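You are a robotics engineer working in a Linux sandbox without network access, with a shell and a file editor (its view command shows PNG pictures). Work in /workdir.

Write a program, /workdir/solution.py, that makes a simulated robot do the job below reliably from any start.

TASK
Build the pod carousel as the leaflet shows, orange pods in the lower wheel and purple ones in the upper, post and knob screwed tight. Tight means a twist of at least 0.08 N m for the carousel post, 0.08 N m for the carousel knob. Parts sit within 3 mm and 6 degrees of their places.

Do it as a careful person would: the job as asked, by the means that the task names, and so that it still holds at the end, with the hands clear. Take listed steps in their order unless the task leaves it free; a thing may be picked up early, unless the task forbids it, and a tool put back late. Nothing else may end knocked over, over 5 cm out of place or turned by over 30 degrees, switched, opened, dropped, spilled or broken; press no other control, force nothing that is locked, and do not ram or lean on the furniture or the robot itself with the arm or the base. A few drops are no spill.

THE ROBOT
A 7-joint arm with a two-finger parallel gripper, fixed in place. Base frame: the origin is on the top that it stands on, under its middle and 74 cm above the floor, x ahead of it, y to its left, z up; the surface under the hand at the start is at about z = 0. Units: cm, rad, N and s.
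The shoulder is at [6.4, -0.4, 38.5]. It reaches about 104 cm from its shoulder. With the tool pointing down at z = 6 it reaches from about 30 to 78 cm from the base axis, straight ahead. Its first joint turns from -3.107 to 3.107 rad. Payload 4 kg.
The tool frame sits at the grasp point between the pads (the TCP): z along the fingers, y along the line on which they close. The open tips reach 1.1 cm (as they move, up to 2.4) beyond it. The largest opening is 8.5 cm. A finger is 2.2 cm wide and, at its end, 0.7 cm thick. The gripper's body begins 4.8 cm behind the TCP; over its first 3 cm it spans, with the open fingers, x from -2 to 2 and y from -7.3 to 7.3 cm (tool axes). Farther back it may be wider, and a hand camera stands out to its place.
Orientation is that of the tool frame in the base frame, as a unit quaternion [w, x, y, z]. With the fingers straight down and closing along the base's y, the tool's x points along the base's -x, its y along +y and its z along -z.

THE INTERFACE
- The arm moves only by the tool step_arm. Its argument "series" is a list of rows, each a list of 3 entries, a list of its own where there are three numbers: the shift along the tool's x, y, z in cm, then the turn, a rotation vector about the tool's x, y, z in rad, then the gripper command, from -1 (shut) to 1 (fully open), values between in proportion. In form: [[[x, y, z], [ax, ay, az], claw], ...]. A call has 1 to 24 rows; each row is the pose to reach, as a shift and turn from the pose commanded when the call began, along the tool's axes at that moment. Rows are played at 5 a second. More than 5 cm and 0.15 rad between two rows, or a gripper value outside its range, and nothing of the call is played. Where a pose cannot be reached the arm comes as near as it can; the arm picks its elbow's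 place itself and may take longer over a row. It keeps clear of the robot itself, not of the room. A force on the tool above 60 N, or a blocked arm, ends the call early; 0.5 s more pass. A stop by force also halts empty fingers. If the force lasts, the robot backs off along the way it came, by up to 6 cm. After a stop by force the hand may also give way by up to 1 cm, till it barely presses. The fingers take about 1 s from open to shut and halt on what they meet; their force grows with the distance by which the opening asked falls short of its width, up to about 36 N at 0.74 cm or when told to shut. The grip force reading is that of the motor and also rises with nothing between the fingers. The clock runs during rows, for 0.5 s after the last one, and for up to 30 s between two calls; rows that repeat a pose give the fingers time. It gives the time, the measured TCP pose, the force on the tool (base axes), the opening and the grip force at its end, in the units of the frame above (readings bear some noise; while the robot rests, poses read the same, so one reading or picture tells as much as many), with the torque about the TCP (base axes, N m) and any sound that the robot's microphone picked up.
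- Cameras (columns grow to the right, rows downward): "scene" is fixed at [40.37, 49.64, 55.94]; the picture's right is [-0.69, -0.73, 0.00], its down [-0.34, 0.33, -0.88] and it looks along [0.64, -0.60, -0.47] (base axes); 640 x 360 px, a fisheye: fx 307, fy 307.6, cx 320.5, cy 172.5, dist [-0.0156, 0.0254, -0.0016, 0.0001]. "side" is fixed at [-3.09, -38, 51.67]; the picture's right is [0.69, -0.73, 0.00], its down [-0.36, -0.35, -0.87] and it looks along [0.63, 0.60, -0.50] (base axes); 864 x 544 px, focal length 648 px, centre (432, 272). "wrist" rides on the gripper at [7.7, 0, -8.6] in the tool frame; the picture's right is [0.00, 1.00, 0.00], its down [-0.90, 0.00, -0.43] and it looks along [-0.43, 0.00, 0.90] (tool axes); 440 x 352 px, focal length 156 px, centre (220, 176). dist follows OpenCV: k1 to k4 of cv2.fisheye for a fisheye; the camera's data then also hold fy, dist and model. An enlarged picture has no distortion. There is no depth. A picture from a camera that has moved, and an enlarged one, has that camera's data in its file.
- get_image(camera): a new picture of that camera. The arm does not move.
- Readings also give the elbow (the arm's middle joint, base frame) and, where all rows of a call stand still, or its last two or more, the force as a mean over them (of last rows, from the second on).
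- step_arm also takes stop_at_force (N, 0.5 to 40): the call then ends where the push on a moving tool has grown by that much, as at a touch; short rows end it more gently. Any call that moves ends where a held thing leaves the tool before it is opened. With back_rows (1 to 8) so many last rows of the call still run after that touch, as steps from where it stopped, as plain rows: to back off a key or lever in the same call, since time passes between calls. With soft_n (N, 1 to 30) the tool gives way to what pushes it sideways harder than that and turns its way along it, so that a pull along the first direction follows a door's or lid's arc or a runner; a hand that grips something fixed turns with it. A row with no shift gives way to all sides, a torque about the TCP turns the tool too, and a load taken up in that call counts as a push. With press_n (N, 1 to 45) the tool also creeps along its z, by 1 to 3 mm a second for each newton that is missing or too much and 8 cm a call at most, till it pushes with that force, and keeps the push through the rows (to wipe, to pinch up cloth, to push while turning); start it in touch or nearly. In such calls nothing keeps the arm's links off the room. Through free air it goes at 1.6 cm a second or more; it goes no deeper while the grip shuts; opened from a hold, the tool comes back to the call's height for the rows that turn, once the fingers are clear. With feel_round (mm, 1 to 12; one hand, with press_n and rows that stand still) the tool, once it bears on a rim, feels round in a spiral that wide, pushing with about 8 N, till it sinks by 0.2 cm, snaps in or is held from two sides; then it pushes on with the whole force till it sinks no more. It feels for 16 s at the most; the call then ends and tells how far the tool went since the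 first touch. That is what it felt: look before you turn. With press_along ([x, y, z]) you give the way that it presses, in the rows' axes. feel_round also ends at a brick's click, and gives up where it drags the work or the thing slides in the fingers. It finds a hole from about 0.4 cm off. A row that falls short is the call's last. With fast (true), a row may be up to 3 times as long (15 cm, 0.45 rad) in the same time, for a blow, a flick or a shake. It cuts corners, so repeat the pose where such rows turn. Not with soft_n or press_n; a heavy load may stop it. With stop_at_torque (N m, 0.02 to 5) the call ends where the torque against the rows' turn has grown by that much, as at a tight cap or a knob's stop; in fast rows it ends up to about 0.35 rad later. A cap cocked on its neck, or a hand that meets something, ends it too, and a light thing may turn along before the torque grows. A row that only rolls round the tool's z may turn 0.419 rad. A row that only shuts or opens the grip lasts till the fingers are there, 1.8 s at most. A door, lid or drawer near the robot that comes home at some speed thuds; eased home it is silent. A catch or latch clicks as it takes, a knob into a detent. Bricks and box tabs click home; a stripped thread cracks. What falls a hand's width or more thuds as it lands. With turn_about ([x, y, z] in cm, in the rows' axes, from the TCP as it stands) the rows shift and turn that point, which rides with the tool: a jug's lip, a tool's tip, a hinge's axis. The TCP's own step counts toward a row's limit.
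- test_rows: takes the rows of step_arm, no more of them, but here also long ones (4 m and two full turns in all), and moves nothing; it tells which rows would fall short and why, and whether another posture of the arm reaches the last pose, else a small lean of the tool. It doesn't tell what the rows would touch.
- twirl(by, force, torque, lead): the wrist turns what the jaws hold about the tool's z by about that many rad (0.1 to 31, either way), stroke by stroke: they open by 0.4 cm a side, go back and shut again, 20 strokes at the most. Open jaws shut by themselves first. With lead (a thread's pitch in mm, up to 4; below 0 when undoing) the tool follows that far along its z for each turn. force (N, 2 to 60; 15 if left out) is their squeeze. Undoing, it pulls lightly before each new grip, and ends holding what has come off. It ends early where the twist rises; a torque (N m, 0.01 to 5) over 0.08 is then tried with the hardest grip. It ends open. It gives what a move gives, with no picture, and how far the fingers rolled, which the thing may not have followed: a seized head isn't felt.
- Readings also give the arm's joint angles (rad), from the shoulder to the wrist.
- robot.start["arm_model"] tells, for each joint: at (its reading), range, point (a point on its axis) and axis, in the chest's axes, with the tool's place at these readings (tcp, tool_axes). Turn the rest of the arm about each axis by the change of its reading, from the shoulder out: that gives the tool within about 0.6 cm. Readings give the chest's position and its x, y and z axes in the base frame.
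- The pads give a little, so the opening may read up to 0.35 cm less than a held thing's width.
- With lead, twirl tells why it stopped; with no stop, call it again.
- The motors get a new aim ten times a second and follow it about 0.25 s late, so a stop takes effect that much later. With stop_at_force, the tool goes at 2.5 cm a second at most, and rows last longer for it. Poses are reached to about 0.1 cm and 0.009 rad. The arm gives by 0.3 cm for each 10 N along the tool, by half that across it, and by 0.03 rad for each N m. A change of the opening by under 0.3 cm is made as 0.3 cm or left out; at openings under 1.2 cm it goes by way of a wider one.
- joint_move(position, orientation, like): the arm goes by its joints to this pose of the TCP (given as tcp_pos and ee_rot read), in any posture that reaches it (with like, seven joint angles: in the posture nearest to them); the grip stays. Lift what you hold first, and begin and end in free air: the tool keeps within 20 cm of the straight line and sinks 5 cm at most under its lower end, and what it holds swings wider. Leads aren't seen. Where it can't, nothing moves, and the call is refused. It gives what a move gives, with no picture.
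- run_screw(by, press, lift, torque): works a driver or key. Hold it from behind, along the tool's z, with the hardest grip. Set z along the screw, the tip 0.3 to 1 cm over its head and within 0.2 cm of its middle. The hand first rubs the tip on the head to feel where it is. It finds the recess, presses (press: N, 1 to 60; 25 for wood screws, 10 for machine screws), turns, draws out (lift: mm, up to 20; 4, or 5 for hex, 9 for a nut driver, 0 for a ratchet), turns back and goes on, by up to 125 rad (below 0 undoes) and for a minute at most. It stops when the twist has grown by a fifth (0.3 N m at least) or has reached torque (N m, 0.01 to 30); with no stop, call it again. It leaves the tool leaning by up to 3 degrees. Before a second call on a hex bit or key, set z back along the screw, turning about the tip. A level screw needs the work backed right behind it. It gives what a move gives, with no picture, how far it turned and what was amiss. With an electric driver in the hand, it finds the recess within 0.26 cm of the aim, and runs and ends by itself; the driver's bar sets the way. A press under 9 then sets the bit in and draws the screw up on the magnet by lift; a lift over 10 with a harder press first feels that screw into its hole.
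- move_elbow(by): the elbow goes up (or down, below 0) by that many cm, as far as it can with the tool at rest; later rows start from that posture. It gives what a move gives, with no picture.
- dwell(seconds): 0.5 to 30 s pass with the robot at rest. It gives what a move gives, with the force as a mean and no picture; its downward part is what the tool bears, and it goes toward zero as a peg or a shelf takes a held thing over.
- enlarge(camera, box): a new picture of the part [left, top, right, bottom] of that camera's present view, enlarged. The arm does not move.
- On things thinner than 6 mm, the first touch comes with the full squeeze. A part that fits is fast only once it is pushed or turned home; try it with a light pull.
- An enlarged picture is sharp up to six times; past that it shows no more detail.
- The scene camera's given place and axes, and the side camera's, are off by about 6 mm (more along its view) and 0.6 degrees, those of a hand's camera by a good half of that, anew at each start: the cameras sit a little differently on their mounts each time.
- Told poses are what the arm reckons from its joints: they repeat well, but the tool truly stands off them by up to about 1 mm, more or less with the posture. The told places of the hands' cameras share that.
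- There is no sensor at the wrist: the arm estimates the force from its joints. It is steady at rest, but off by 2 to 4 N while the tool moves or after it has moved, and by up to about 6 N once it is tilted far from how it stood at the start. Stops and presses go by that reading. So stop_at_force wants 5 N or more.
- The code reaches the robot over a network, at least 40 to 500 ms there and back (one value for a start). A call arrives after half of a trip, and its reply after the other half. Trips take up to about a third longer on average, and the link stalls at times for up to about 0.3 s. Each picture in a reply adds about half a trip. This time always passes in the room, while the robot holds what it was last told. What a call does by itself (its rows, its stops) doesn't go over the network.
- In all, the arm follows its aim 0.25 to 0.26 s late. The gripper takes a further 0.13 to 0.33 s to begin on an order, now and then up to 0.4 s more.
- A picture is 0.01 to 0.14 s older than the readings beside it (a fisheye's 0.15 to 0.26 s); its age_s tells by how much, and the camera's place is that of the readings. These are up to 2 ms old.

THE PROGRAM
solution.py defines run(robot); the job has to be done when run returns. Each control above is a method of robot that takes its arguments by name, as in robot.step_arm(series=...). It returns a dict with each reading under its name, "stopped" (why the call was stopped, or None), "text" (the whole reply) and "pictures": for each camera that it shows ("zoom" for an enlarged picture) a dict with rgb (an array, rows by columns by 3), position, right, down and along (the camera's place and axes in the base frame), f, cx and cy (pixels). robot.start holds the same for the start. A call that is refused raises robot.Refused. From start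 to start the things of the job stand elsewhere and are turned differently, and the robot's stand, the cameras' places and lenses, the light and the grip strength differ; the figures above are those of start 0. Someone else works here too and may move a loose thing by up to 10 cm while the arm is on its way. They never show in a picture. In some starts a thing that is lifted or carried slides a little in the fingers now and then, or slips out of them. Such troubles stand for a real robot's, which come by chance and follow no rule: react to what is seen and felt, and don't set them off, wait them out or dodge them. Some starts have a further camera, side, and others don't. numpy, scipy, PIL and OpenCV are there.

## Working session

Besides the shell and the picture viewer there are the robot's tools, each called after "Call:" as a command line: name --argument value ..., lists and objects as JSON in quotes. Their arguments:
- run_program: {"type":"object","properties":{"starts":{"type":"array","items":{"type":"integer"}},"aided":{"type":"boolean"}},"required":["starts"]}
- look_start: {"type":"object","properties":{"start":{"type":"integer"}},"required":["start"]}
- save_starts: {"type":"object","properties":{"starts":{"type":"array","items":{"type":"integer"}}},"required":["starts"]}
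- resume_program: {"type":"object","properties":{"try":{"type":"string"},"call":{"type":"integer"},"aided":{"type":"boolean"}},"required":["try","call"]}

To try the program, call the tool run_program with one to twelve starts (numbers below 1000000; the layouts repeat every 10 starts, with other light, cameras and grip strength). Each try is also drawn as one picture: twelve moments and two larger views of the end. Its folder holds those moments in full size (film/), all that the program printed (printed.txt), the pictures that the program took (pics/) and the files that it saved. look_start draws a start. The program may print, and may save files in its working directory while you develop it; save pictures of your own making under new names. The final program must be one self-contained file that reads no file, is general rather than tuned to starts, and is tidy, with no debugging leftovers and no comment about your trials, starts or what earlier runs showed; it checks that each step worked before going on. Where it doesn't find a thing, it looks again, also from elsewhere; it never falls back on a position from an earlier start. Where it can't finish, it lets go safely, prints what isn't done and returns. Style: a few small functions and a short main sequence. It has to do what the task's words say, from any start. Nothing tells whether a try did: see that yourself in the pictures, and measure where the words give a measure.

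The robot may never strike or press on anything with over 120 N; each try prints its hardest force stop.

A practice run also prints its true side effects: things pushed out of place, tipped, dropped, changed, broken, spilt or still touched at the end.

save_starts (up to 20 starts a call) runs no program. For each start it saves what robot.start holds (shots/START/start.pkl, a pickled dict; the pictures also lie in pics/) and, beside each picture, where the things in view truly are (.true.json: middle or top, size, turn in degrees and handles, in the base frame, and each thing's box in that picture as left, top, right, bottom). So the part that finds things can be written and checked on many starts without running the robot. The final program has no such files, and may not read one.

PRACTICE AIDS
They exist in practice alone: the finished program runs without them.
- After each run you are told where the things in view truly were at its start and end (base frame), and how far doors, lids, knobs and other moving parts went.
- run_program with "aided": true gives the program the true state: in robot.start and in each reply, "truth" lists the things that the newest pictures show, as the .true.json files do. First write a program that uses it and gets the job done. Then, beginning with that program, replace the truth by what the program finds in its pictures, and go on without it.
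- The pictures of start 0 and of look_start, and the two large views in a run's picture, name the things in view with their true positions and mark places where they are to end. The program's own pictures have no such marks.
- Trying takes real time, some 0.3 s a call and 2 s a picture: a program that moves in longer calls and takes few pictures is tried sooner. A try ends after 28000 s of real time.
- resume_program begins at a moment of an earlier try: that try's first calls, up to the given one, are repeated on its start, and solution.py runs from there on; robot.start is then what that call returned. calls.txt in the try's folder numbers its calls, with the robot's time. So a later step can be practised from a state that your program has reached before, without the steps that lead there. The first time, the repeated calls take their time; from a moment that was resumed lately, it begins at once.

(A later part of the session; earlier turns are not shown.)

Call:
run_program --starts '[160,161,162,164,165,169]' --aided true

```text
start 160: the program ran to its end; ended at 831 s after 395 calls; force stops 0; side effects: none; picture: runs/027_start160/film.png
truly, at the start (base frame, cm): carousel foot middle [52.9, 17.2, 1.4], turned -134.0 degrees; brass bearing middle [62.6, 43.4, 0.6], turned 23.0 degrees; spacer sleeve middle [55.5, -16.4, 2.2], turned 103.0 degrees; pod wheel middle [74.3, 18.4, 1.2], turned -90.0 degrees; hazelnut coffee pod middle [86.8, 36.0, 2.2], turned 4.0 degrees; hazelnut coffee pod middle [74.7, 50.1, 2.2], turned 119.0 degrees; hazelnut coffee pod middle [67.1, 37.2, 2.2], turned -85.0 degrees; hazelnut coffee pod middle [50.5, 35.8, 2.2], turned 111.0 degrees; pod wheel middle [58.0, 2.1, 1.2], turned -90.0 degrees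; espresso coffee pod middle [35.3, 1.3, 2.2], turned -113.0 degrees; espresso coffee pod middle [48.5, -12.1, 2.2], turned -151.0 degrees; espresso coffee pod middle [25.0, 25.5, 2.2], turned -85.0 degrees; espresso coffee pod middle [30.3, -9.3, 2.2], turned 129.0 degrees; carousel post middle [35.7, 19.5, 1.1], turned -82.0 degrees; carousel knob middle [61.6, 27.5, 1.5], turned -74.0 degrees; carousel leaflet middle [79.6, -3.2, 13.3], turned -135.0 degrees
truly, at the end (base frame, cm): carousel foot middle [52.8, 17.2, 1.4], turned -135.0 degrees; brass bearing middle [52.9, 17.1, 3.8], turned -28.0 degrees; spacer sleeve middle [52.8, 17.2, 9.0], turned 131.0 degrees; pod wheel middle [52.9, 17.1, 12.4], turned -30.0 degrees; hazelnut coffee pod middle [57.6, 14.4, 7.0], turned 57.0 degrees; hazelnut coffee pod middle [48.2, 19.9, 7.0], turned 34.0 degrees; hazelnut coffee pod middle [50.1, 12.4, 7.0], turned 81.0 degrees; hazelnut coffee pod middle [55.7, 21.9, 7.0], turned 76.0 degrees; pod wheel middle [52.9, 17.1, 5.6], turned -30.0 degrees; espresso coffee pod middle [35.3, 1.3, 2.2], turned -113.0 degrees; espresso coffee pod middle [50.1, 12.4, 13.8], turned -132.0 degrees; espresso coffee pod middle [25.0, 25.5, 2.2], turned -85.0 degrees; espresso coffee pod middle [30.3, -9.3, 2.2], turned 129.0 degrees; carousel post middle [52.8, 17.1, 8.4], turned -38.0 degrees; carousel knob middle [61.6, 27.5, 1.5], turned -74.0 degrees; carousel leaflet middle [79.6, -3.2, 13.3], turned -135.0 degrees
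Trying again: a part is missing from the carousel
calls 395 pics 117 time 831.1 cpu 145

start 161: the program ran to its end; ended at 902 s after 406 calls; force stops 0; side effects: none; picture: runs/027_start161/film.png
truly, at the start (base frame, cm): carousel foot middle [51.3, 12.0, 1.4], turned -141.0 degrees; brass bearing middle [78.1, 23.0, 0.6], turned -4.0 degrees; spacer sleeve middle [26.1, -8.9, 2.2], turned -101.0 degrees; pod wheel middle [67.2, 11.3, 1.2], turned -90.0 degrees; hazelnut coffee pod middle [80.3, 44.6, 2.2], turned -35.0 degrees; hazelnut coffee pod middle [47.6, 26.4, 2.2], turned -31.0 degrees; hazelnut coffee pod middle [47.4, 42.7, 2.2], turned -48.0 degrees; hazelnut coffee pod middle [62.1, 42.2, 2.2], turned 44.0 degrees; pod wheel middle [50.9, -5.0, 1.2], turned -90.0 degrees; espresso coffee pod middle [22.8, 19.1, 2.2], turned 87.0 degrees; espresso coffee pod middle [27.1, 3.2, 2.2], turned -122.0 degrees; espresso coffee pod middle [44.5, -23.1, 2.2], turned 160.0 degrees; espresso coffee pod middle [26.1, -20.2, 2.2], turned 141.0 degrees; carousel post middle [36.3, 21.4, 1.1], turned 175.0 degrees; carousel knob middle [60.5, 29.4, 1.5], turned 136.0 degrees; carousel leaflet middle [72.5, -10.3, 13.3], turned -135.0 degrees
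truly, at the end (base frame, cm): carousel foot middle [51.2, 12.0, 1.4], turned -152.0 degrees; brass bearing middle [51.2, 12.0, 3.8], turned -70.0 degrees; spacer sleeve middle [51.2, 12.0, 9.0], turned -17.0 degrees; pod wheel middle [51.2, 12.0, 12.4], turned -135.0 degrees; hazelnut coffee pod middle [55.1, 8.1, 7.0], turned 4.0 degrees; hazelnut coffee pod middle [47.3, 8.1, 7.0], turned 87.0 degrees; hazelnut coffee pod middle [47.3, 15.9, 7.0], turned -36.0 degrees; hazelnut coffee pod middle [55.1, 15.8, 7.0], turned -58.0 degrees; pod wheel middle [51.2, 11.9, 5.6], turned -45.0 degrees; espresso coffee pod middle [22.8, 19.1, 2.2], turned 87.0 degrees; espresso coffee pod middle [27.1, 3.2, 2.2], turned -122.0 degrees; espresso coffee pod middle [47.3, 8.1, 13.8], turned -174.0 degrees; espresso coffee pod middle [26.1, -20.2, 2.2], turned 141.0 degrees; carousel post middle [51.2, 12.0, 8.4], turned 113.0 degrees; carousel knob middle [60.5, 29.4, 1.5], turned 136.0 degrees; carousel leaflet middle [72.5, -10.3, 13.3], turned -135.0 degrees
Trying again: a part is missing from the carousel
calls 406 pics 116 time 901.2 cpu 142

start 162: the program ran to its end; ended at 982 s after 419 calls; force stops 0; side effects: none; picture: runs/027_start162/film.png
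truly, at the start (base frame, cm): carousel foot middle [52.8, 22.6, 1.4], turned -133.0 degrees; brass bearing middle [74.1, 46.9, 0.6], turned -169.0 degrees; spacer sleeve middle [37.9, 16.2, 2.2], turned 26.0 degrees; pod wheel middle [70.7, 21.9, 1.2], turned -90.0 degrees; hazelnut coffee pod middle [59.9, 34.5, 2.2], turned -168.0 degrees; hazelnut coffee pod middle [51.7, 39.6, 2.2], turned -140.0 degrees; hazelnut coffee pod middle [86.0, 43.8, 2.2], turned -154.0 degrees; hazelnut coffee pod middle [63.1, 50.3, 2.2], turned 164.0 degrees; pod wheel middle [53.5, 4.9, 1.2], turned -98.0 degrees; espresso coffee pod middle [30.7, 22.6, 2.2], turned 89.0 degrees; espresso coffee pod middle [52.0, -16.5, 2.2], turned -122.0 degrees; espresso coffee pod middle [36.2, 29.0, 2.2], turned 13.0 degrees; espresso coffee pod middle [26.7, 11.4, 2.2], turned 157.0 degrees; carousel post middle [34.9, -7.9, 1.1], turned -123.0 degrees; carousel knob middle [45.0, 34.1, 1.5], turned 151.0 degrees
truly, at the end (base frame, cm): carousel foot middle [52.8, 22.6, 1.4], turned -135.0 degrees; brass bearing middle [52.9, 22.6, 3.8], turned -114.0 degrees; spacer sleeve middle [52.9, 22.6, 9.0], turned 5.0 degrees; pod wheel middle [52.9, 22.7, 12.4], turned 105.0 degrees; hazelnut coffee pod middle [58.2, 24.0, 7.0], turned -119.0 degrees; hazelnut coffee pod middle [54.4, 17.4, 7.0], turned 164.0 degrees; hazelnut coffee pod middle [47.8, 21.2, 7.0], turned 133.0 degrees; hazelnut coffee pod middle [51.4, 28.1, 7.0], turned 66.0 degrees; pod wheel middle [52.9, 22.6, 5.6], turned -75.0 degrees; espresso coffee pod middle [30.7, 22.6, 2.2], turned 89.0 degrees; espresso coffee pod middle [54.4, 17.3, 13.8], turned -91.0 degrees; espresso coffee pod middle [36.2, 29.0, 2.2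], turned 13.0 degrees; espresso coffee pod middle [26.7, 11.4, 2.2], turned 157.0 degrees; carousel post middle [52.8, 22.6, 8.4], turned -70.0 degrees; carousel knob middle [45.2, 34.6, 1.5], turned 95.0 degrees; carousel leaflet middle [76.1, 0.3, 13.3], turned -135.0 degrees
Trying again: the fingers missed the bearing
Trying again: a part is missing from the carousel
calls 419 pics 121 time 980.9 cpu 137

start 164: the program ran to its end; ended at 1267 s after 556 calls; force stops 0; side effects: none; picture: runs/027_start164/film.png
truly, at the start (base frame, cm): carousel foot middle [39.7, -3.9, 1.4], turned -42.0 degrees; brass bearing middle [12.6, 30.9, 0.6], turned 110.0 degrees; spacer sleeve middle [70.3, -21.2, 2.2], turned -7.0 degrees; pod wheel middle [41.7, 14.1, 1.2], turned 0.0 degrees; hazelnut coffee pod middle [21.6, 0.7, 2.2], turned 99.0 degrees; hazelnut coffee pod middle [15.9, 16.4, 2.2], turned -19.0 degrees; hazelnut coffee pod middle [32.4, 31.2, 2.2], turned 163.0 degrees; hazelnut coffee pod middle [22.3, 24.5, 2.2], turned 41.0 degrees; pod wheel middle [58.0, -2.1, 1.2], turned 0.0 degrees; espresso coffee pod middle [65.1, -38.3, 2.2], turned -39.0 degrees; espresso coffee pod middle [44.4, -16.6, 2.2], turned -157.0 degrees; espresso coffee pod middle [46.2, -28.9, 2.2], turned 22.0 degrees; espresso coffee pod middle [36.2, -22.1, 2.2], turned 82.0 degrees; carousel post middle [24.5, -14.0, 1.1], turned -59.0 degrees; carousel knob middle [28.4, 4.6, 1.5], turned -121.0 degrees; thumb nut middle [71.4, -41.7, 0.7], turned 135.0 degrees
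truly, at the end (base frame, cm): carousel foot middle [39.7, -3.9, 1.4], turned -42.0 degrees; brass bearing middle [39.7, -4.0, 3.8], turned 158.0 degrees; spacer sleeve middle [39.7, -3.9, 9.0], turned -22.0 degrees; pod wheel middle [39.7, -4.0, 5.6], turned 135.0 degrees; hazelnut coffee pod middle [36.0, -0.2, 7.0], turned 118.0 degrees; hazelnut coffee pod middle [35.9, -7.8, 7.0], turned -72.0 degrees; hazelnut coffee pod middle [43.7, -0.1, 7.0], turned 143.0 degrees; hazelnut coffee pod middle [43.8, -8.0, 7.0], turned -69.0 degrees; pod wheel middle [39.7, -4.0, 12.4], turned 45.0 degrees; espresso coffee pod middle [43.6, -7.9, 13.8], turned -94.0 degrees; espresso coffee pod middle [44.4, -16.6, 2.2], turned -157.0 degrees; espresso coffee pod middle [46.2, -28.9, 2.2], turned 22.0 degrees; espresso coffee pod middle [36.2, -22.1, 2.2], turned 82.0 degrees; carousel post middle [39.7, -3.9, 8.4], turned -106.0 degrees; carousel knob middle [28.4, 4.6, 1.5], turned -121.0 degrees; carousel leaflet middle [63.9, 20.0, 13.3], turned -44.0 degrees
Trying again: the arm found no way
Trying again: the arm was stopped on its way (the arm was blocked (hand on something outside); the commanded pose is now the measured one)
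Trying again: the arm was stopped on its way (the arm was blocked; the commanded pose is now the measured one)
Trying again: the arm was stopped on its way (the arm was blocked (hand on something outside); the commanded pose is now the measured one)
Trying again: the arm was stopped on its way (the arm was blocked (hand on something outside); the commanded pose is now the measured one)
Trying again: the arm was stopped on its way (the arm was blocked; the commanded pose is now the measured one)
Trying again: the arm was stopped on its way (the arm was blocked; the commanded pose is now the measured one)
Trying again: a part is missing from the carousel
Trying again: found no hold on the orange pod
calls 556 pics 160 time 1266.4 cpu 273

start 165: the program ran to its end; ended at 951 s after 424 calls; force stops 0; side effects: none; picture: runs/027_start165/film.png
truly, at the start (base frame, cm): carousel foot middle [16.2, -51.3, 1.4], turned 127.0 degrees; brass bearing middle [38.3, -78.0, 0.6], turned -26.0 degrees; spacer sleeve middle [-14.7, -36.1, 2.2], turned -77.0 degrees; pod wheel middle [11.3, -67.2, 1.2], turned -180.0 degrees; hazelnut coffee pod middle [33.7, -54.1, 2.2], turned 84.0 degrees; hazelnut coffee pod middle [25.2, -40.9, 2.2], turned -30.0 degrees; hazelnut coffee pod middle [42.0, -57.8, 2.2], turned -74.0 degrees; hazelnut coffee pod middle [46.7, -71.6, 2.2], turned -96.0 degrees; pod wheel middle [-3.5, -49.3, 1.2], turned 176.0 degrees; espresso coffee pod middle [12.1, -23.7, 2.2], turned -111.0 degrees; espresso coffee pod middle [-22.1, -43.4, 2.2], turned -97.0 degrees; espresso coffee pod middle [-11.2, -30.3, 2.2], turned 145.0 degrees; espresso coffee pod middle [7.1, -34.7, 2.2], turned 30.0 degrees; carousel post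 middle [-6.6, -22.1, 1.1], turned 108.0 degrees; carousel knob middle [28.4, -83.2, 1.5], turned 97.0 degrees
truly, at the end (base frame, cm): carousel foot middle [16.2, -51.4, 1.4], turned 127.0 degrees; brass bearing middle [16.2, -51.4, 3.8], turned -97.0 degrees; spacer sleeve middle [16.2, -51.4, 9.0], turned -34.0 degrees; pod wheel middle [16.3, -51.4, 12.4], turned -150.0 degrees; hazelnut coffee pod middle [20.9, -48.7, 7.0], turned 88.0 degrees; hazelnut coffee pod middle [13.5, -46.7, 7.0], turned 9.0 degrees; hazelnut coffee pod middle [11.5, -54.2, 7.0], turned -92.0 degrees; hazelnut coffee pod middle [18.9, -56.2, 7.0], turned 157.0 degrees; pod wheel middle [16.2, -51.4, 5.6], turned -150.0 degrees; espresso coffee pod middle [12.1, -23.7, 2.2], turned -111.0 degrees; espresso coffee pod middle [11.4, -54.1, 13.8], turned -51.0 degrees; espresso coffee pod middle [-11.2, -30.3, 2.2], turned 145.0 degrees; espresso coffee pod middle [7.1, -34.7, 2.2], turned 30.0 degrees; carousel post middle [16.2, -51.4, 8.4], turned -162.0 degrees; carousel knob middle [28.4, -83.2, 1.5], turned 97.0 degrees; carousel leaflet middle [-10.3, -73.5, 13.3], turned 135.0 degrees
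Trying again: the post slid in the fingers
Trying again: a part is missing from the carousel
calls 424 pics 120 time 950.4 cpu 158

start 169: the program ran to its end; ended at 765 s after 338 calls; force stops 0; side effects: none; picture: runs/027_start169/film.png
truly, at the start (base frame, cm): carousel foot middle [42.4, -6.9, 1.4], turned -33.0 degrees; brass bearing middle [17.1, 21.8, 0.6], turned 60.0 degrees; spacer sleeve middle [50.0, -16.3, 2.2], turned 163.0 degrees; pod wheel middle [37.4, 15.5, 1.2], turned -61.0 degrees; hazelnut coffee pod middle [34.5, -17.9, 2.2], turned -160.0 degrees; hazelnut coffee pod middle [17.0, 1.3, 2.2], turned 128.0 degrees; hazelnut coffee pod middle [29.5, 34.9, 2.2], turned -40.0 degrees; hazelnut coffee pod middle [20.7, 9.3, 2.2], turned -129.0 degrees; pod wheel middle [62.2, -8.1, 1.2], turned 24.0 degrees; espresso coffee pod middle [51.9, -33.2, 2.2], turned -37.0 degrees; espresso coffee pod middle [45.0, -27.4, 2.2], turned 48.0 degrees; espresso coffee pod middle [64.8, -36.4, 2.2], turned -61.0 degrees; espresso coffee pod middle [79.3, -3.0, 2.2], turned 179.0 degrees; carousel post middle [24.6, -0.2, 1.1], turned 138.0 degrees; carousel knob middle [27.2, -9.9, 1.5], turned -44.0 degrees; carousel leaflet middle [64.6, 20.2, 13.3], turned -45.0 degrees
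truly, at the end (base frame, cm): carousel foot middle [42.4, -6.9, 1.4], turned -34.0 degrees; brass bearing middle [42.4, -6.9, 3.8], turned 113.0 degrees; spacer sleeve middle [42.4, -6.9, 9.0], turned 158.0 degrees; pod wheel middle [42.4, -6.9, 12.4], turned 45.0 degrees; hazelnut coffee pod middle [38.5, -10.6, 7.0], turned 174.0 degrees; hazelnut coffee pod middle [38.6, -3.1, 7.0], turned 179.0 degrees; hazelnut coffee pod middle [46.3, -2.9, 7.0], turned -88.0 degrees; hazelnut coffee pod middle [46.4, -10.9, 7.0], turned 170.0 degrees; pod wheel middle [42.4, -6.9, 5.6], turned 45.0 degrees; espresso coffee pod middle [51.9, -33.2, 2.2], turned -37.0 degrees; espresso coffee pod middle [45.0, -27.4, 2.2], turned 48.0 degrees; espresso coffee pod middle [64.8, -36.4, 2.2], turned -61.0 degrees; espresso coffee pod middle [46.2, -10.7, 13.8], turned -122.0 degrees; carousel post middle [42.4, -6.9, 8.4], turned 82.0 degrees; carousel knob middle [26.9, -10.3, 1.5], turned -100.0 degrees; carousel leaflet middle [64.6, 20.2, 13.3], turned -45.0 degrees
calls 338 pics 86 time 764.2 cpu 110
```

```bash
cd /workdir && ls runs | tail -20 && cat tmp/x72.py && cat runs/027_start164/printed.txt | head -50 && grep -n -i "blocked\|no way" runs/027_start164/trace.txt | head -20
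```

```text
025_start176
025_start177
025_start186
025_start187
025_start196
025_start197
026_start150
026_start151
026_start152
026_start154
026_start155
026_start158
026_start159
026_start206
027_start160
027_start161
027_start162
027_start164
027_start165
027_start169

_adv2,_cip=advance,carousel_in_place
D.tipped=0
def advance(arm,shape):
    if len(arm.room.stack)==9 and not D.tipped and not arm.held:
        D.tipped=1; relief=arm.room.relief(); best=[]
        for pod in arm.room.stack:
            if pod.shape is ORANGE:
                out=(pod.middle-arm.room.stack[0].middle)*[1,1,0]; out/=norm(out); T=grasps(pod,True)
                T=T[abs(T[:,:3,1]@out)<0.06]; axis=np.cross(out,Z)
                G=shift(pod.middle+0.65*Z-0.8*out)@turn(axis,39*DEG)@shift(-pod.middle)@T
                c=rate(relief,T,5.7,HOVER)+strain(G,HOVER)+99*np.array([norm((carry(g,hand_points(5.7))-pod.middle+5.5*out)[:,:2],axis=1)[carry(g,hand_points(5.7))[:,2]<15.5].min(initial=9)<1.4 for g in G])
                best.append((c.min(),T[c.argmin()],G[c.argmin()]))
        c,T,G=min(best,key=lambda b:b[0]); log('TIP',c,show(T),show(G))
        arm.travel(up(HOVER)@T); arm.grip(5.7); arm.line(T,10); arm.grip(4.5); arm.line(up(0.9)@T); arm.line(up(0.3)@G); arm.line(G); arm.grip(6); arm.line(arm.aim@up(-3)); arm.line(up(HOVER)@arm.aim)
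        arm.picture(); log('TIPPED',[(t['centre'],t.get('tilt')) for t in D.truth if 'hazel' in t['name']])
    return _adv2(arm,shape)
def carousel_in_place(arm):
    r=_cip(arm)
    if D.tipped==1 and arm.held.shape is WHEEL: D.tipped=2; log('FORCED not in place; was',r); return False
    return r
Trying again: the arm found no way
Trying again: the arm was stopped on its way (the arm was blocked (hand on something outside); the commanded pose is now the measured one)
Trying again: the arm was stopped on its way (the arm was blocked; the commanded pose is now the measured one)
Trying again: the arm was stopped on its way (the arm was blocked (hand on something outside); the commanded pose is now the measured one)
Trying again: the arm was stopped on its way (the arm was blocked (hand on something outside); the commanded pose is now the measured one)
Trying again: the arm was stopped on its way (the arm was blocked; the commanded pose is now the measured one)
Trying again: the arm was stopped on its way (the arm was blocked; the commanded pose is now the measured one)
Trying again: a part is missing from the carousel
Trying again: found no hold on the orange pod
calls 556 pics 160 time 1266.4 cpu 273
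112:81 218    REFUSED joint_move [21.12 41.42 33.99] [ 1.43  0.09  0.    2.29  1.23  0.32 -0.51] [ 0.93  0.16 -0.03  2.39  1.28 -0.39 -0.33] it found no way ther
115:84 222    REFUSED joint_move [20.79 41.21 35.99] [ 1.66  0.2   0.    2.06  0.92  0.84 -0.29] [ 1.39  0.09 -0.04  2.29  1.22  0.33 -0.49] it found no way ther
117:86 224    REFUSED joint_move [20.79 41.21 35.99] [ 1.66  0.2   0.    2.06  0.92  0.84 -0.29] [ 1.45  0.14 -0.09  2.18  1.09  0.58 -0.41] it found no way ther
118:87 224    REFUSED joint_move [21.76 41.87 35.59] [ 1.56  0.17 -0.05  2.12  1.    0.71 -0.35] [ 1.45  0.14 -0.09  2.18  1.09  0.58 -0.41] it found no way ther
120:89 226    REFUSED joint_move [20.79 41.21 35.99] [ 1.66  0.2   0.    2.06  0.92  0.84 -0.29] [ 1.41  0.18 -0.21  2.11  1.02  0.74 -0.36] it found no way ther
122:91 228    REFUSED joint_move [20.46 41.01 37.99] [ 1.67  0.32  0.    1.76  0.69  1.2  -0.02] [ 1.35  0.22 -0.36  2.05  0.99  0.91 -0.36] it found no way ther
123:92 228    REFUSED joint_move [21.49 41.37 36.9 ] [ 1.51  0.27 -0.18  1.91  0.84  1.06 -0.19] [ 1.35  0.22 -0.36  2.05  0.99  0.91 -0.36] it found no way ther
125:94 230    REFUSED joint_move [20.46 41.01 37.99] [ 1.67  0.32  0.    1.76  0.69  1.2  -0.02] [ 1.36  0.29 -0.36  1.9   0.89  1.1  -0.24] it found no way ther
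126:95 230    REFUSED joint_move [21.25 41.33 37.24] [ 1.52  0.31 -0.18  1.83  0.79  1.15 -0.13] [ 1.36  0.29 -0.36  1.9   0.89  1.1  -0.24] it found no way ther
128:97 231    REFUSED joint_move [20.46 41.01 37.99] [ 1.67  0.32  0.    1.76  0.69  1.2  -0.02] [ 1.37  0.33 -0.37  1.82  0.84  1.19 -0.17] it found no way ther
129:98 231    REFUSED joint_move [20.95 41.29 37.4 ] [ 1.52  0.33 -0.18  1.79  0.77  1.2  -0.1 ] [ 1.37  0.33 -0.37  1.82  0.84  1.19 -0.17] it found no way ther
131:100 233    REFUSED joint_move [20.46 41.01 37.99] [ 1.67  0.32  0.    1.76  0.69  1.2  -0.02] [ 1.37  0.34 -0.37  1.79  0.82  1.24 -0.14] it found no way ther
132:101 234    . step_  p [21.29 40.59 37.47] F [-2.4  0.7 -1.1] o 1.36 g 32.4 stopped in row 1: the arm was blocked (hand on something outside); the commanded pose is now the measured one
133:101 234   !! bring Retry the arm found no way
134:101 234  !! set_aside Retry the arm found no way
135:101 234  PRINT Trying again: the arm found no way
142:103 237    . joint  p [21.39 40.36 37.09] F [-1.1  1.6 -0.1] o 1.36 g 32.7 the arm was blocked (hand on something outside); the commanded pose is now the measured one
143:103 237   !! bring Retry the arm was stopped on its way (the arm was blocked (hand on something outside); the commanded pose is now the measured one)
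144:103 237  !! set_aside Retry the arm was stopped on its way (the arm was blocked (hand on something outside); the commanded pose is now the measured one)
145:103 237  PRINT Trying again: the arm was stopped on its way (the arm was blocked (hand on something outside); the commanded pose is now the measured one)
```

```bash
cd /workdir && cat src/e_arm.py
```

```text
# ---------------------------------------------------------------- moving and looking

GLARE = np.log(185)
SLIDES = [(0, 0), (0.6, 0), (-0.6, 0), (0, 0.65), (0, -0.65)]


class Arm:
    """The robot, with the pose it was last told and the part it holds.

    mount: the camera's true pose in its told one. datum: the robot's frame in one whose z is 0 on the table.
    failed: poses that have led to nothing. setbacks: how often a step has gone wrong with this part in the hand.
    """

    def __init__(self, robot, room):
        self.robot, self.room, self.held, self.claw = robot, room, None, 1.0
        self.failed, self.setbacks, self.surveyed = [], 0, False
        self.mount = self.datum = np.eye(4)
        self.read(robot.start)
        self.aim = self.pose

    def read(self, reply):
        w, x, y, z = reply['ee_rot']
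        self.pose = self.datum @ shift(reply['tcp_pos']) @ turn(Rotation.from_quat([x, y, z, w]).as_rotvec())
        self.q, self.opening, self.squeeze = np.array(reply['joint angles']), reply['opening'], reply['finger_force']

    def finish(self, reply, goal):
        """Takes in the reply to a move; tells whether the goal was reached."""
        self.read(reply)
        arrived = not reply['stopped'] and close(goal, self.pose, 0.7, 0.05)
        self.aim = goal if arrived else self.pose
        slack = self.squeeze < 3 and self.opening < 4.25 * (self.claw + 1) + 0.1
        if self.held and ('left the tool' in reply['text'] or slack or self.opening < self.held.shape.grip_over[1] - 0.55):
            self.lose()
        return arrived

    def lose(self):
        part, self.held = self.load[0], None
        self.room.note_fall(part)
        raise Retry(f'the {part.shape.name} left the fingers')

    @property
    def load(self):
        return [Thing(self.held.shape, self.pose @ self.held.pose)] if self.held else []

    def body(self):
        """Points on the hand and on what it holds, wherever that may slide to, in the tool's frame."""
        hand = hand_points(round(self.opening, 1))
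        if not self.held:
            return hand
        slides = up(tip(self.opening) - 0.5) @ turn(Y, [-0.3, 0, 0.3]) @ up(1.1 - tip(self.opening))
        holds = self.held.pose @ up([0, -3] if self.held.shape is POST else [0])
        return np.vstack([hand, carry(slides[:, None] @ holds, self.held.shape.hull[::2]).reshape(-1, 3)])

    def line(self, goal, force=None, step=3.0):
        """Moves straight to a pose, stopping at a touch if a force is given; tells whether it got there."""
        start, way = self.aim, inv(self.aim) @ goal
        count = int(max(norm(place_of(way)) / step, norm(rotvec(way)) / 0.12)) + 1
        shares = np.arange(1, count + 1)[:24] / count
        rows = [[(place_of(way) * share).tolist(), (rotvec(way) * share).tolist(), self.claw] for share in shares]
        reply = self.robot.step_arm(series=rows, **({'stop_at_force': force} if force else {}))
        arrived = self.finish(reply, start @ shift(rows[-1][0]) @ turn(rows[-1][1]))
        if "on the row's line" in reply['text']:
            share = place_of(inv(start) @ self.pose) @ place_of(way) / (norm(place_of(way)) ** 2 + 1e-9)
            self.aim = start @ shift(place_of(way) * share) @ turn(rotvec(way) * share)
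        return arrived and (count <= 24 or self.line(goal, force, step))

    def grip(self, opening):
        claw, self.claw = self.claw, float(np.clip(opening / 4.25 - 1, -1, 1))
        if claw != self.claw:
            self.finish(self.robot.step_arm(series=[[[0, 0, 0], [0, 0, 0], self.claw]] * 2), self.aim)

    def swing(self, q, halvings=3):
        """Goes to a posture by the joints, in shorter moves if a long one is refused."""
        pose = tool_at(q)
        x, y, z, w = Rotation.from_matrix(pose[:3, :3]).as_quat().tolist()
        position = place_of(inv(self.datum) @ pose).tolist()
        try:
            reply = self.robot.joint_move(position=position, orientation=[w, x, y, z], like=q.tolist())
        except self.robot.Refused:
            if abs(q - self.q).max() > 0.25 and halvings:
                for posture in ((self.q + q) / 2, q):
                    self.swing(posture, halvings - 1)
            elif not self.line(pose):
                raise Retry('the arm found no way') from None
        else:
            if not self.finish(reply, pose) and reply['stopped']:
                raise Retry(f'the arm was stopped on its way ({reply["stopped"]})')

    def routes(self, goal):
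        """Ways to a pose, the low and direct ones first: each is where to rise to and the postures to go by from there."""
        ends = []
        for level in range(0, 50, 2):
            start, end = lifted(self.aim, level), joints(lifted(goal, level))
            posture = self.q if start is self.aim else np.unwrap([self.q, joints(start)], axis=0)[1]
            if not ends or abs(np.subtract(ends[-1][1:], [posture, end])).max() > 0.01:
                ends.append((start, posture, end))
                if self.held and (way := straight_chain(posture, end)) is not None:
                    yield start, way
                yield start, chain(posture, end)
        x, y, z, yaw, lean = np.random.default_rng(0).uniform([-25, -25, 20, -4, -0.6], [25, 25, 42, 4, 0.9], (250, 5)).T
        tools = shift(self.room.stack[0].middle + np.transpose([x, y, z])) @ pointing(yaw, lean)
        vias = joints(tools[strain(tools, 0) < 2])
        for via in sorted(vias, key=lambda via: norm(via - ends[0][1]) + norm(via - ends[0][2])):
            for start, posture, end in ends[len(ends) // 3::len(ends) // 2 + 1]:
                yield start, np.vstack([chain(posture, via), chain(via, end)[1:]])

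    def route(self, goal):
        """The first way to a pose that clears everything, else the one that comes least near to things."""
        relief, body, options = self.room.relief(), self.body(), []
        for start, way in self.routes(goal):
            danger = relief.danger(carry(tool_at(np.linspace(way[:-1], way[1:], 9)[1:].reshape(-1, 7)[:-1]), body))
            options.append((danger, start, way[1:]))
            if not danger:
                break
        return min(options, key=lambda option: option[0])[1:]

    def travel(self, goal):
        """Goes to a pose: up, across and down. A load is looked at before it goes down, and goes down gently."""
        self.failed.append(goal)
        if not close(self.aim, goal):
            start, postures = self.route(goal)
            if start is not self.aim:
                self.line(start)
            for q in postures:
                self.swing(q)
        above, gently = self.aim, self.held and not close(self.aim, goal, 3)
        if gently and self.check_hold() > 1:
            self.failed.pop()
            raise Retry(f'the {self.held.shape.name} slid in the fingers')
        if not close(above, goal, 0.01, 0.001) and not self.line(goal, 10 if gently else None):
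            self.line(above)
            raise Retry('the arm fell short')
        self.failed.pop()

    def carry_to(self, goal):
        """Travels with a load; if the goal is high up, keeps the load low until it is close by."""
        relief, body, back = self.room.relief(), self.body(), place_of(self.aim - goal) * [1, 1, 0]
        rise = carry(goal, body)[:, 2].min() - 6
        if rise > 4 and self.aim[2, 3] < goal[2, 3] - 4:
            for distance, angle in product((14, 17, 20, 24), (0, 25, -25, 50, -50)):
                stop = shift(carry(turn(Z, angle * DEG), [back])[0] * distance / (norm(back) + 0.1) - rise * Z) @ goal
                if distance < norm(back) - 3 and strain(stop[None], rise) < 2 and not relief.danger(carry(stop, body)):
                    self.travel(stop)
                    break
        self.travel(goal)

    def picture(self, frame=None):
        reply = self.robot.enlarge(camera='wrist', box=frame) if frame else self.robot.get_image(camera='wrist')
        return View(reply['pictures']['zoom' if frame else 'wrist'], self.pose, self.opening, self.mount, self.datum)

    def zoom(self, things, margin=1.2):
        """An enlarged picture of these things."""
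        points = carry(inv(self.pose @ LENS @ self.mount), np.vstack(pieces_of(things)))
        size = np.array([WIDE, HIGH])
        pixels = (size / 2 + FOCAL * points[:, :2] / np.maximum(points[:, 2:], 1)).clip(0, size)
        low, high = pixels.min(0), pixels.max(0)
        half = size / 2 * np.clip(((high - low + 2 * margin * FOCAL / norm(points.mean(0))) / size).max(), 1 / 6, 0.99)
        centre = np.clip((low + high) / 2, half, size - half)
        return self.picture([*(centre - half).tolist(), *(centre + half).tolist()])

    def possible_holds(self, margin, moves):
        """Looks at the held part; returns poses that it may have, with their scores.

        It may sit as believed, or have made one of the moves (a swing and two slides), which has to match better.
        """
        def score(seen, axes, slack):
            edges = fit(view, [seen], slack, axes=axes) * min(visible_edges(view, [seen])[2] / 0.8, 1)
            mask, swung = view.paint(seen.pieces), norm(seen.pose[:3, 2] - believed.pose[:3, 2])
            doubt = 0.04 * min(norm(seen.middle - believed.middle), 1) + np.interp(swung, [0, 0.1, 0.4, 0.8], doubts)
            return edges - (foreign & mask).sum() / (mask.sum() + 1) - doubt

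        shape, believed, view = self.held.shape, self.load[0], self.zoom(self.load, margin)
        pod, axis, spin = shape in PODS, self.held.pose[:3, 2], 0.015 * (shape is WHEEL)
        own = binary_fill_holes(widen(tints(view, self.room.wood)[shape.colour] > 0.4, 3))
        foreign = pod & ~own & ~view.hand_mask() & (view.image[..., 0] < GLARE)
        doubts = (0, 0.04, 0.04, 0.04) if pod else (0, 0.03, 0.03, 0.12)
        axes = self.pose @ turn(Y, np.arctan2(axis[0], axis[2]))
        pinch = believed.point(shape.height) if pod else carry(self.pose, [(tip(self.opening) - 1.1) * Z])[0]
        pivot = shift(pinch - place_of(axes)) @ axes
        still, shifted = Thing(shape, believed.pose), Thing(shape, believed.pose)
        options = [(score(still, axes, [0.03, 0.03, 0.03, 0, 0.003, spin]) + 0.08, believed),
                   (score(shifted, axes, [0.1, 0.07, 0.1, 0, 0.003, spin]) + 0.01, shifted)]
        for swing, sideways, along in moves:
            move = pivot @ turn(Y, swing) @ shift([sideways, 0, along]) @ inv(pivot)
            seen = Thing(shape, move @ believed.pose)
            if score(seen, move @ axes, [0.2, 0.04 + 0.06 * pod, 0.25, 0.04 * pod, 0.06, 2 * spin]) > 0.15:
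                options.append((score(seen, move @ axes, [0.06, 0.02, 0.06, 0.015 * pod, 0.02, spin]), seen))
        return options

    def check_hold(self):
        """Measures how the held part sits in the fingers now; returns how far it has moved there."""
        believed, reach = self.load[0], self.held.shape.height // 3
        options = self.possible_holds(1.8, [(swing, *slide) for swing in (0, 0.2, -0.2) for slide in SLIDES])
        if max(score for score, _ in options) < 0.5:
            options += self.possible_holds(3.5, box(np.linspace(-1.75, 1.75, 15), [0], 0.9 * np.arange(-reach, reach + 1)))
        seen = max(options, key=lambda option: option[0])[1]
        self.held.pose = inv(self.pose) @ seen.pose
        return norm(carry(seen.pose - believed.pose, seen.shape.hull), axis=1).max()

    def effort(self, tools):
        """The cost of going to these poses: low for staying, high where the arm has failed before."""
        def near(pose, distance, angle):
            return (norm(place_of(tools - pose), axis=1) < distance) & (norm((tools - pose)[:, :3, :3], axis=(1, 2)) < angle)

        way = norm((joints(tools) - self.q) * [1, 1, 1, 1, 1, 1, 0.5], axis=-1)
        return 0.25 * way + 2.5 * ~near(self.aim, 1.1, 0.11) + sum(4 * near(pose, 2, 0.4) for pose in self.failed)

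    def look_at(self, point, eyes, distances=(21, 26, 32)):
        """Brings the camera safely over a point, on another side than the eyes used so far, and adds it to these."""
        options = box(np.arange(0, 360, 20) * DEG, np.array([0, 25, 50, -25]) * DEG, distances, np.array([-10, 8]) * DEG)
        yaw, lean, distance, inward = options.T
        aims = place_of(LENS) + distance[:, None] * (np.outer(np.cos(inward), Z) - np.outer(np.sin(inward), X))
        tools = shift(point) @ pointing(yaw, lean) @ shift(-aims)
        slant = (place_of(tools @ LENS) - point) / distance[:, None]
        cost = strain(tools, 0) + self.effort(tools) + 0.08 * distance + 4 * (1 - slant[:, 2])
        cost += sum(8 * behind(place_of(tools @ LENS), point * [1, 1, 0] + z * Z, [PLATE]) for z in (1, 3, 5))
        for eye in eyes:
            cost += 6 * (slant @ (eye - point) / norm(eye - point) > 0.95)
        if self.held:
            cost += 2 * (inward > 0)
        relief, body = self.room.relief(), self.body()
        for tool in tools[np.argsort(cost)[:np.isfinite(cost).sum()]]:
            if not relief.danger(carry(tool, body) - 1.5 * Z):
                self.travel(tool)
                eyes.append(place_of(tool @ LENS))
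                return True
        return False


def close(pose, other, distance=1.2, angle=0.15):
    way = inv(pose) @ other
    return norm(place_of(way)) < distance and norm(rotvec(way)) < angle


def lifted(pose, level):
    """The pose raised straight up toward a level, as far as the arm can follow."""
    for rise in np.arange(level - pose[2, 3], 0.5, -2):
        if np.isfinite(strain(pose[None], rise)[0]):
            return up(rise) @ pose
    return pose


def chain(start, end):
    """Postures from one to another, with the joints turning evenly."""
    return np.linspace(start, end, int(abs(end - start)[:6].max() / 0.8) + 2)


def straight_chain(start, end):
    """Postures from one to another that keep the tool on a straight line, if there are such."""
    tools = tool_at(np.linspace(start, end, int((abs(end - start) * [2, 2, 2, 2, 2, 2, 1]).max()) + 2))
    tools[:, :3, 3] = np.linspace(*place_of(tools[[0, -1]]), len(tools))
    way = np.vstack([start, joints(tools[1:])])
    if np.isfinite(strain(tools[1:], 0)).all() and abs(np.diff(way, axis=0)).max() < 1.2:
        return way
```

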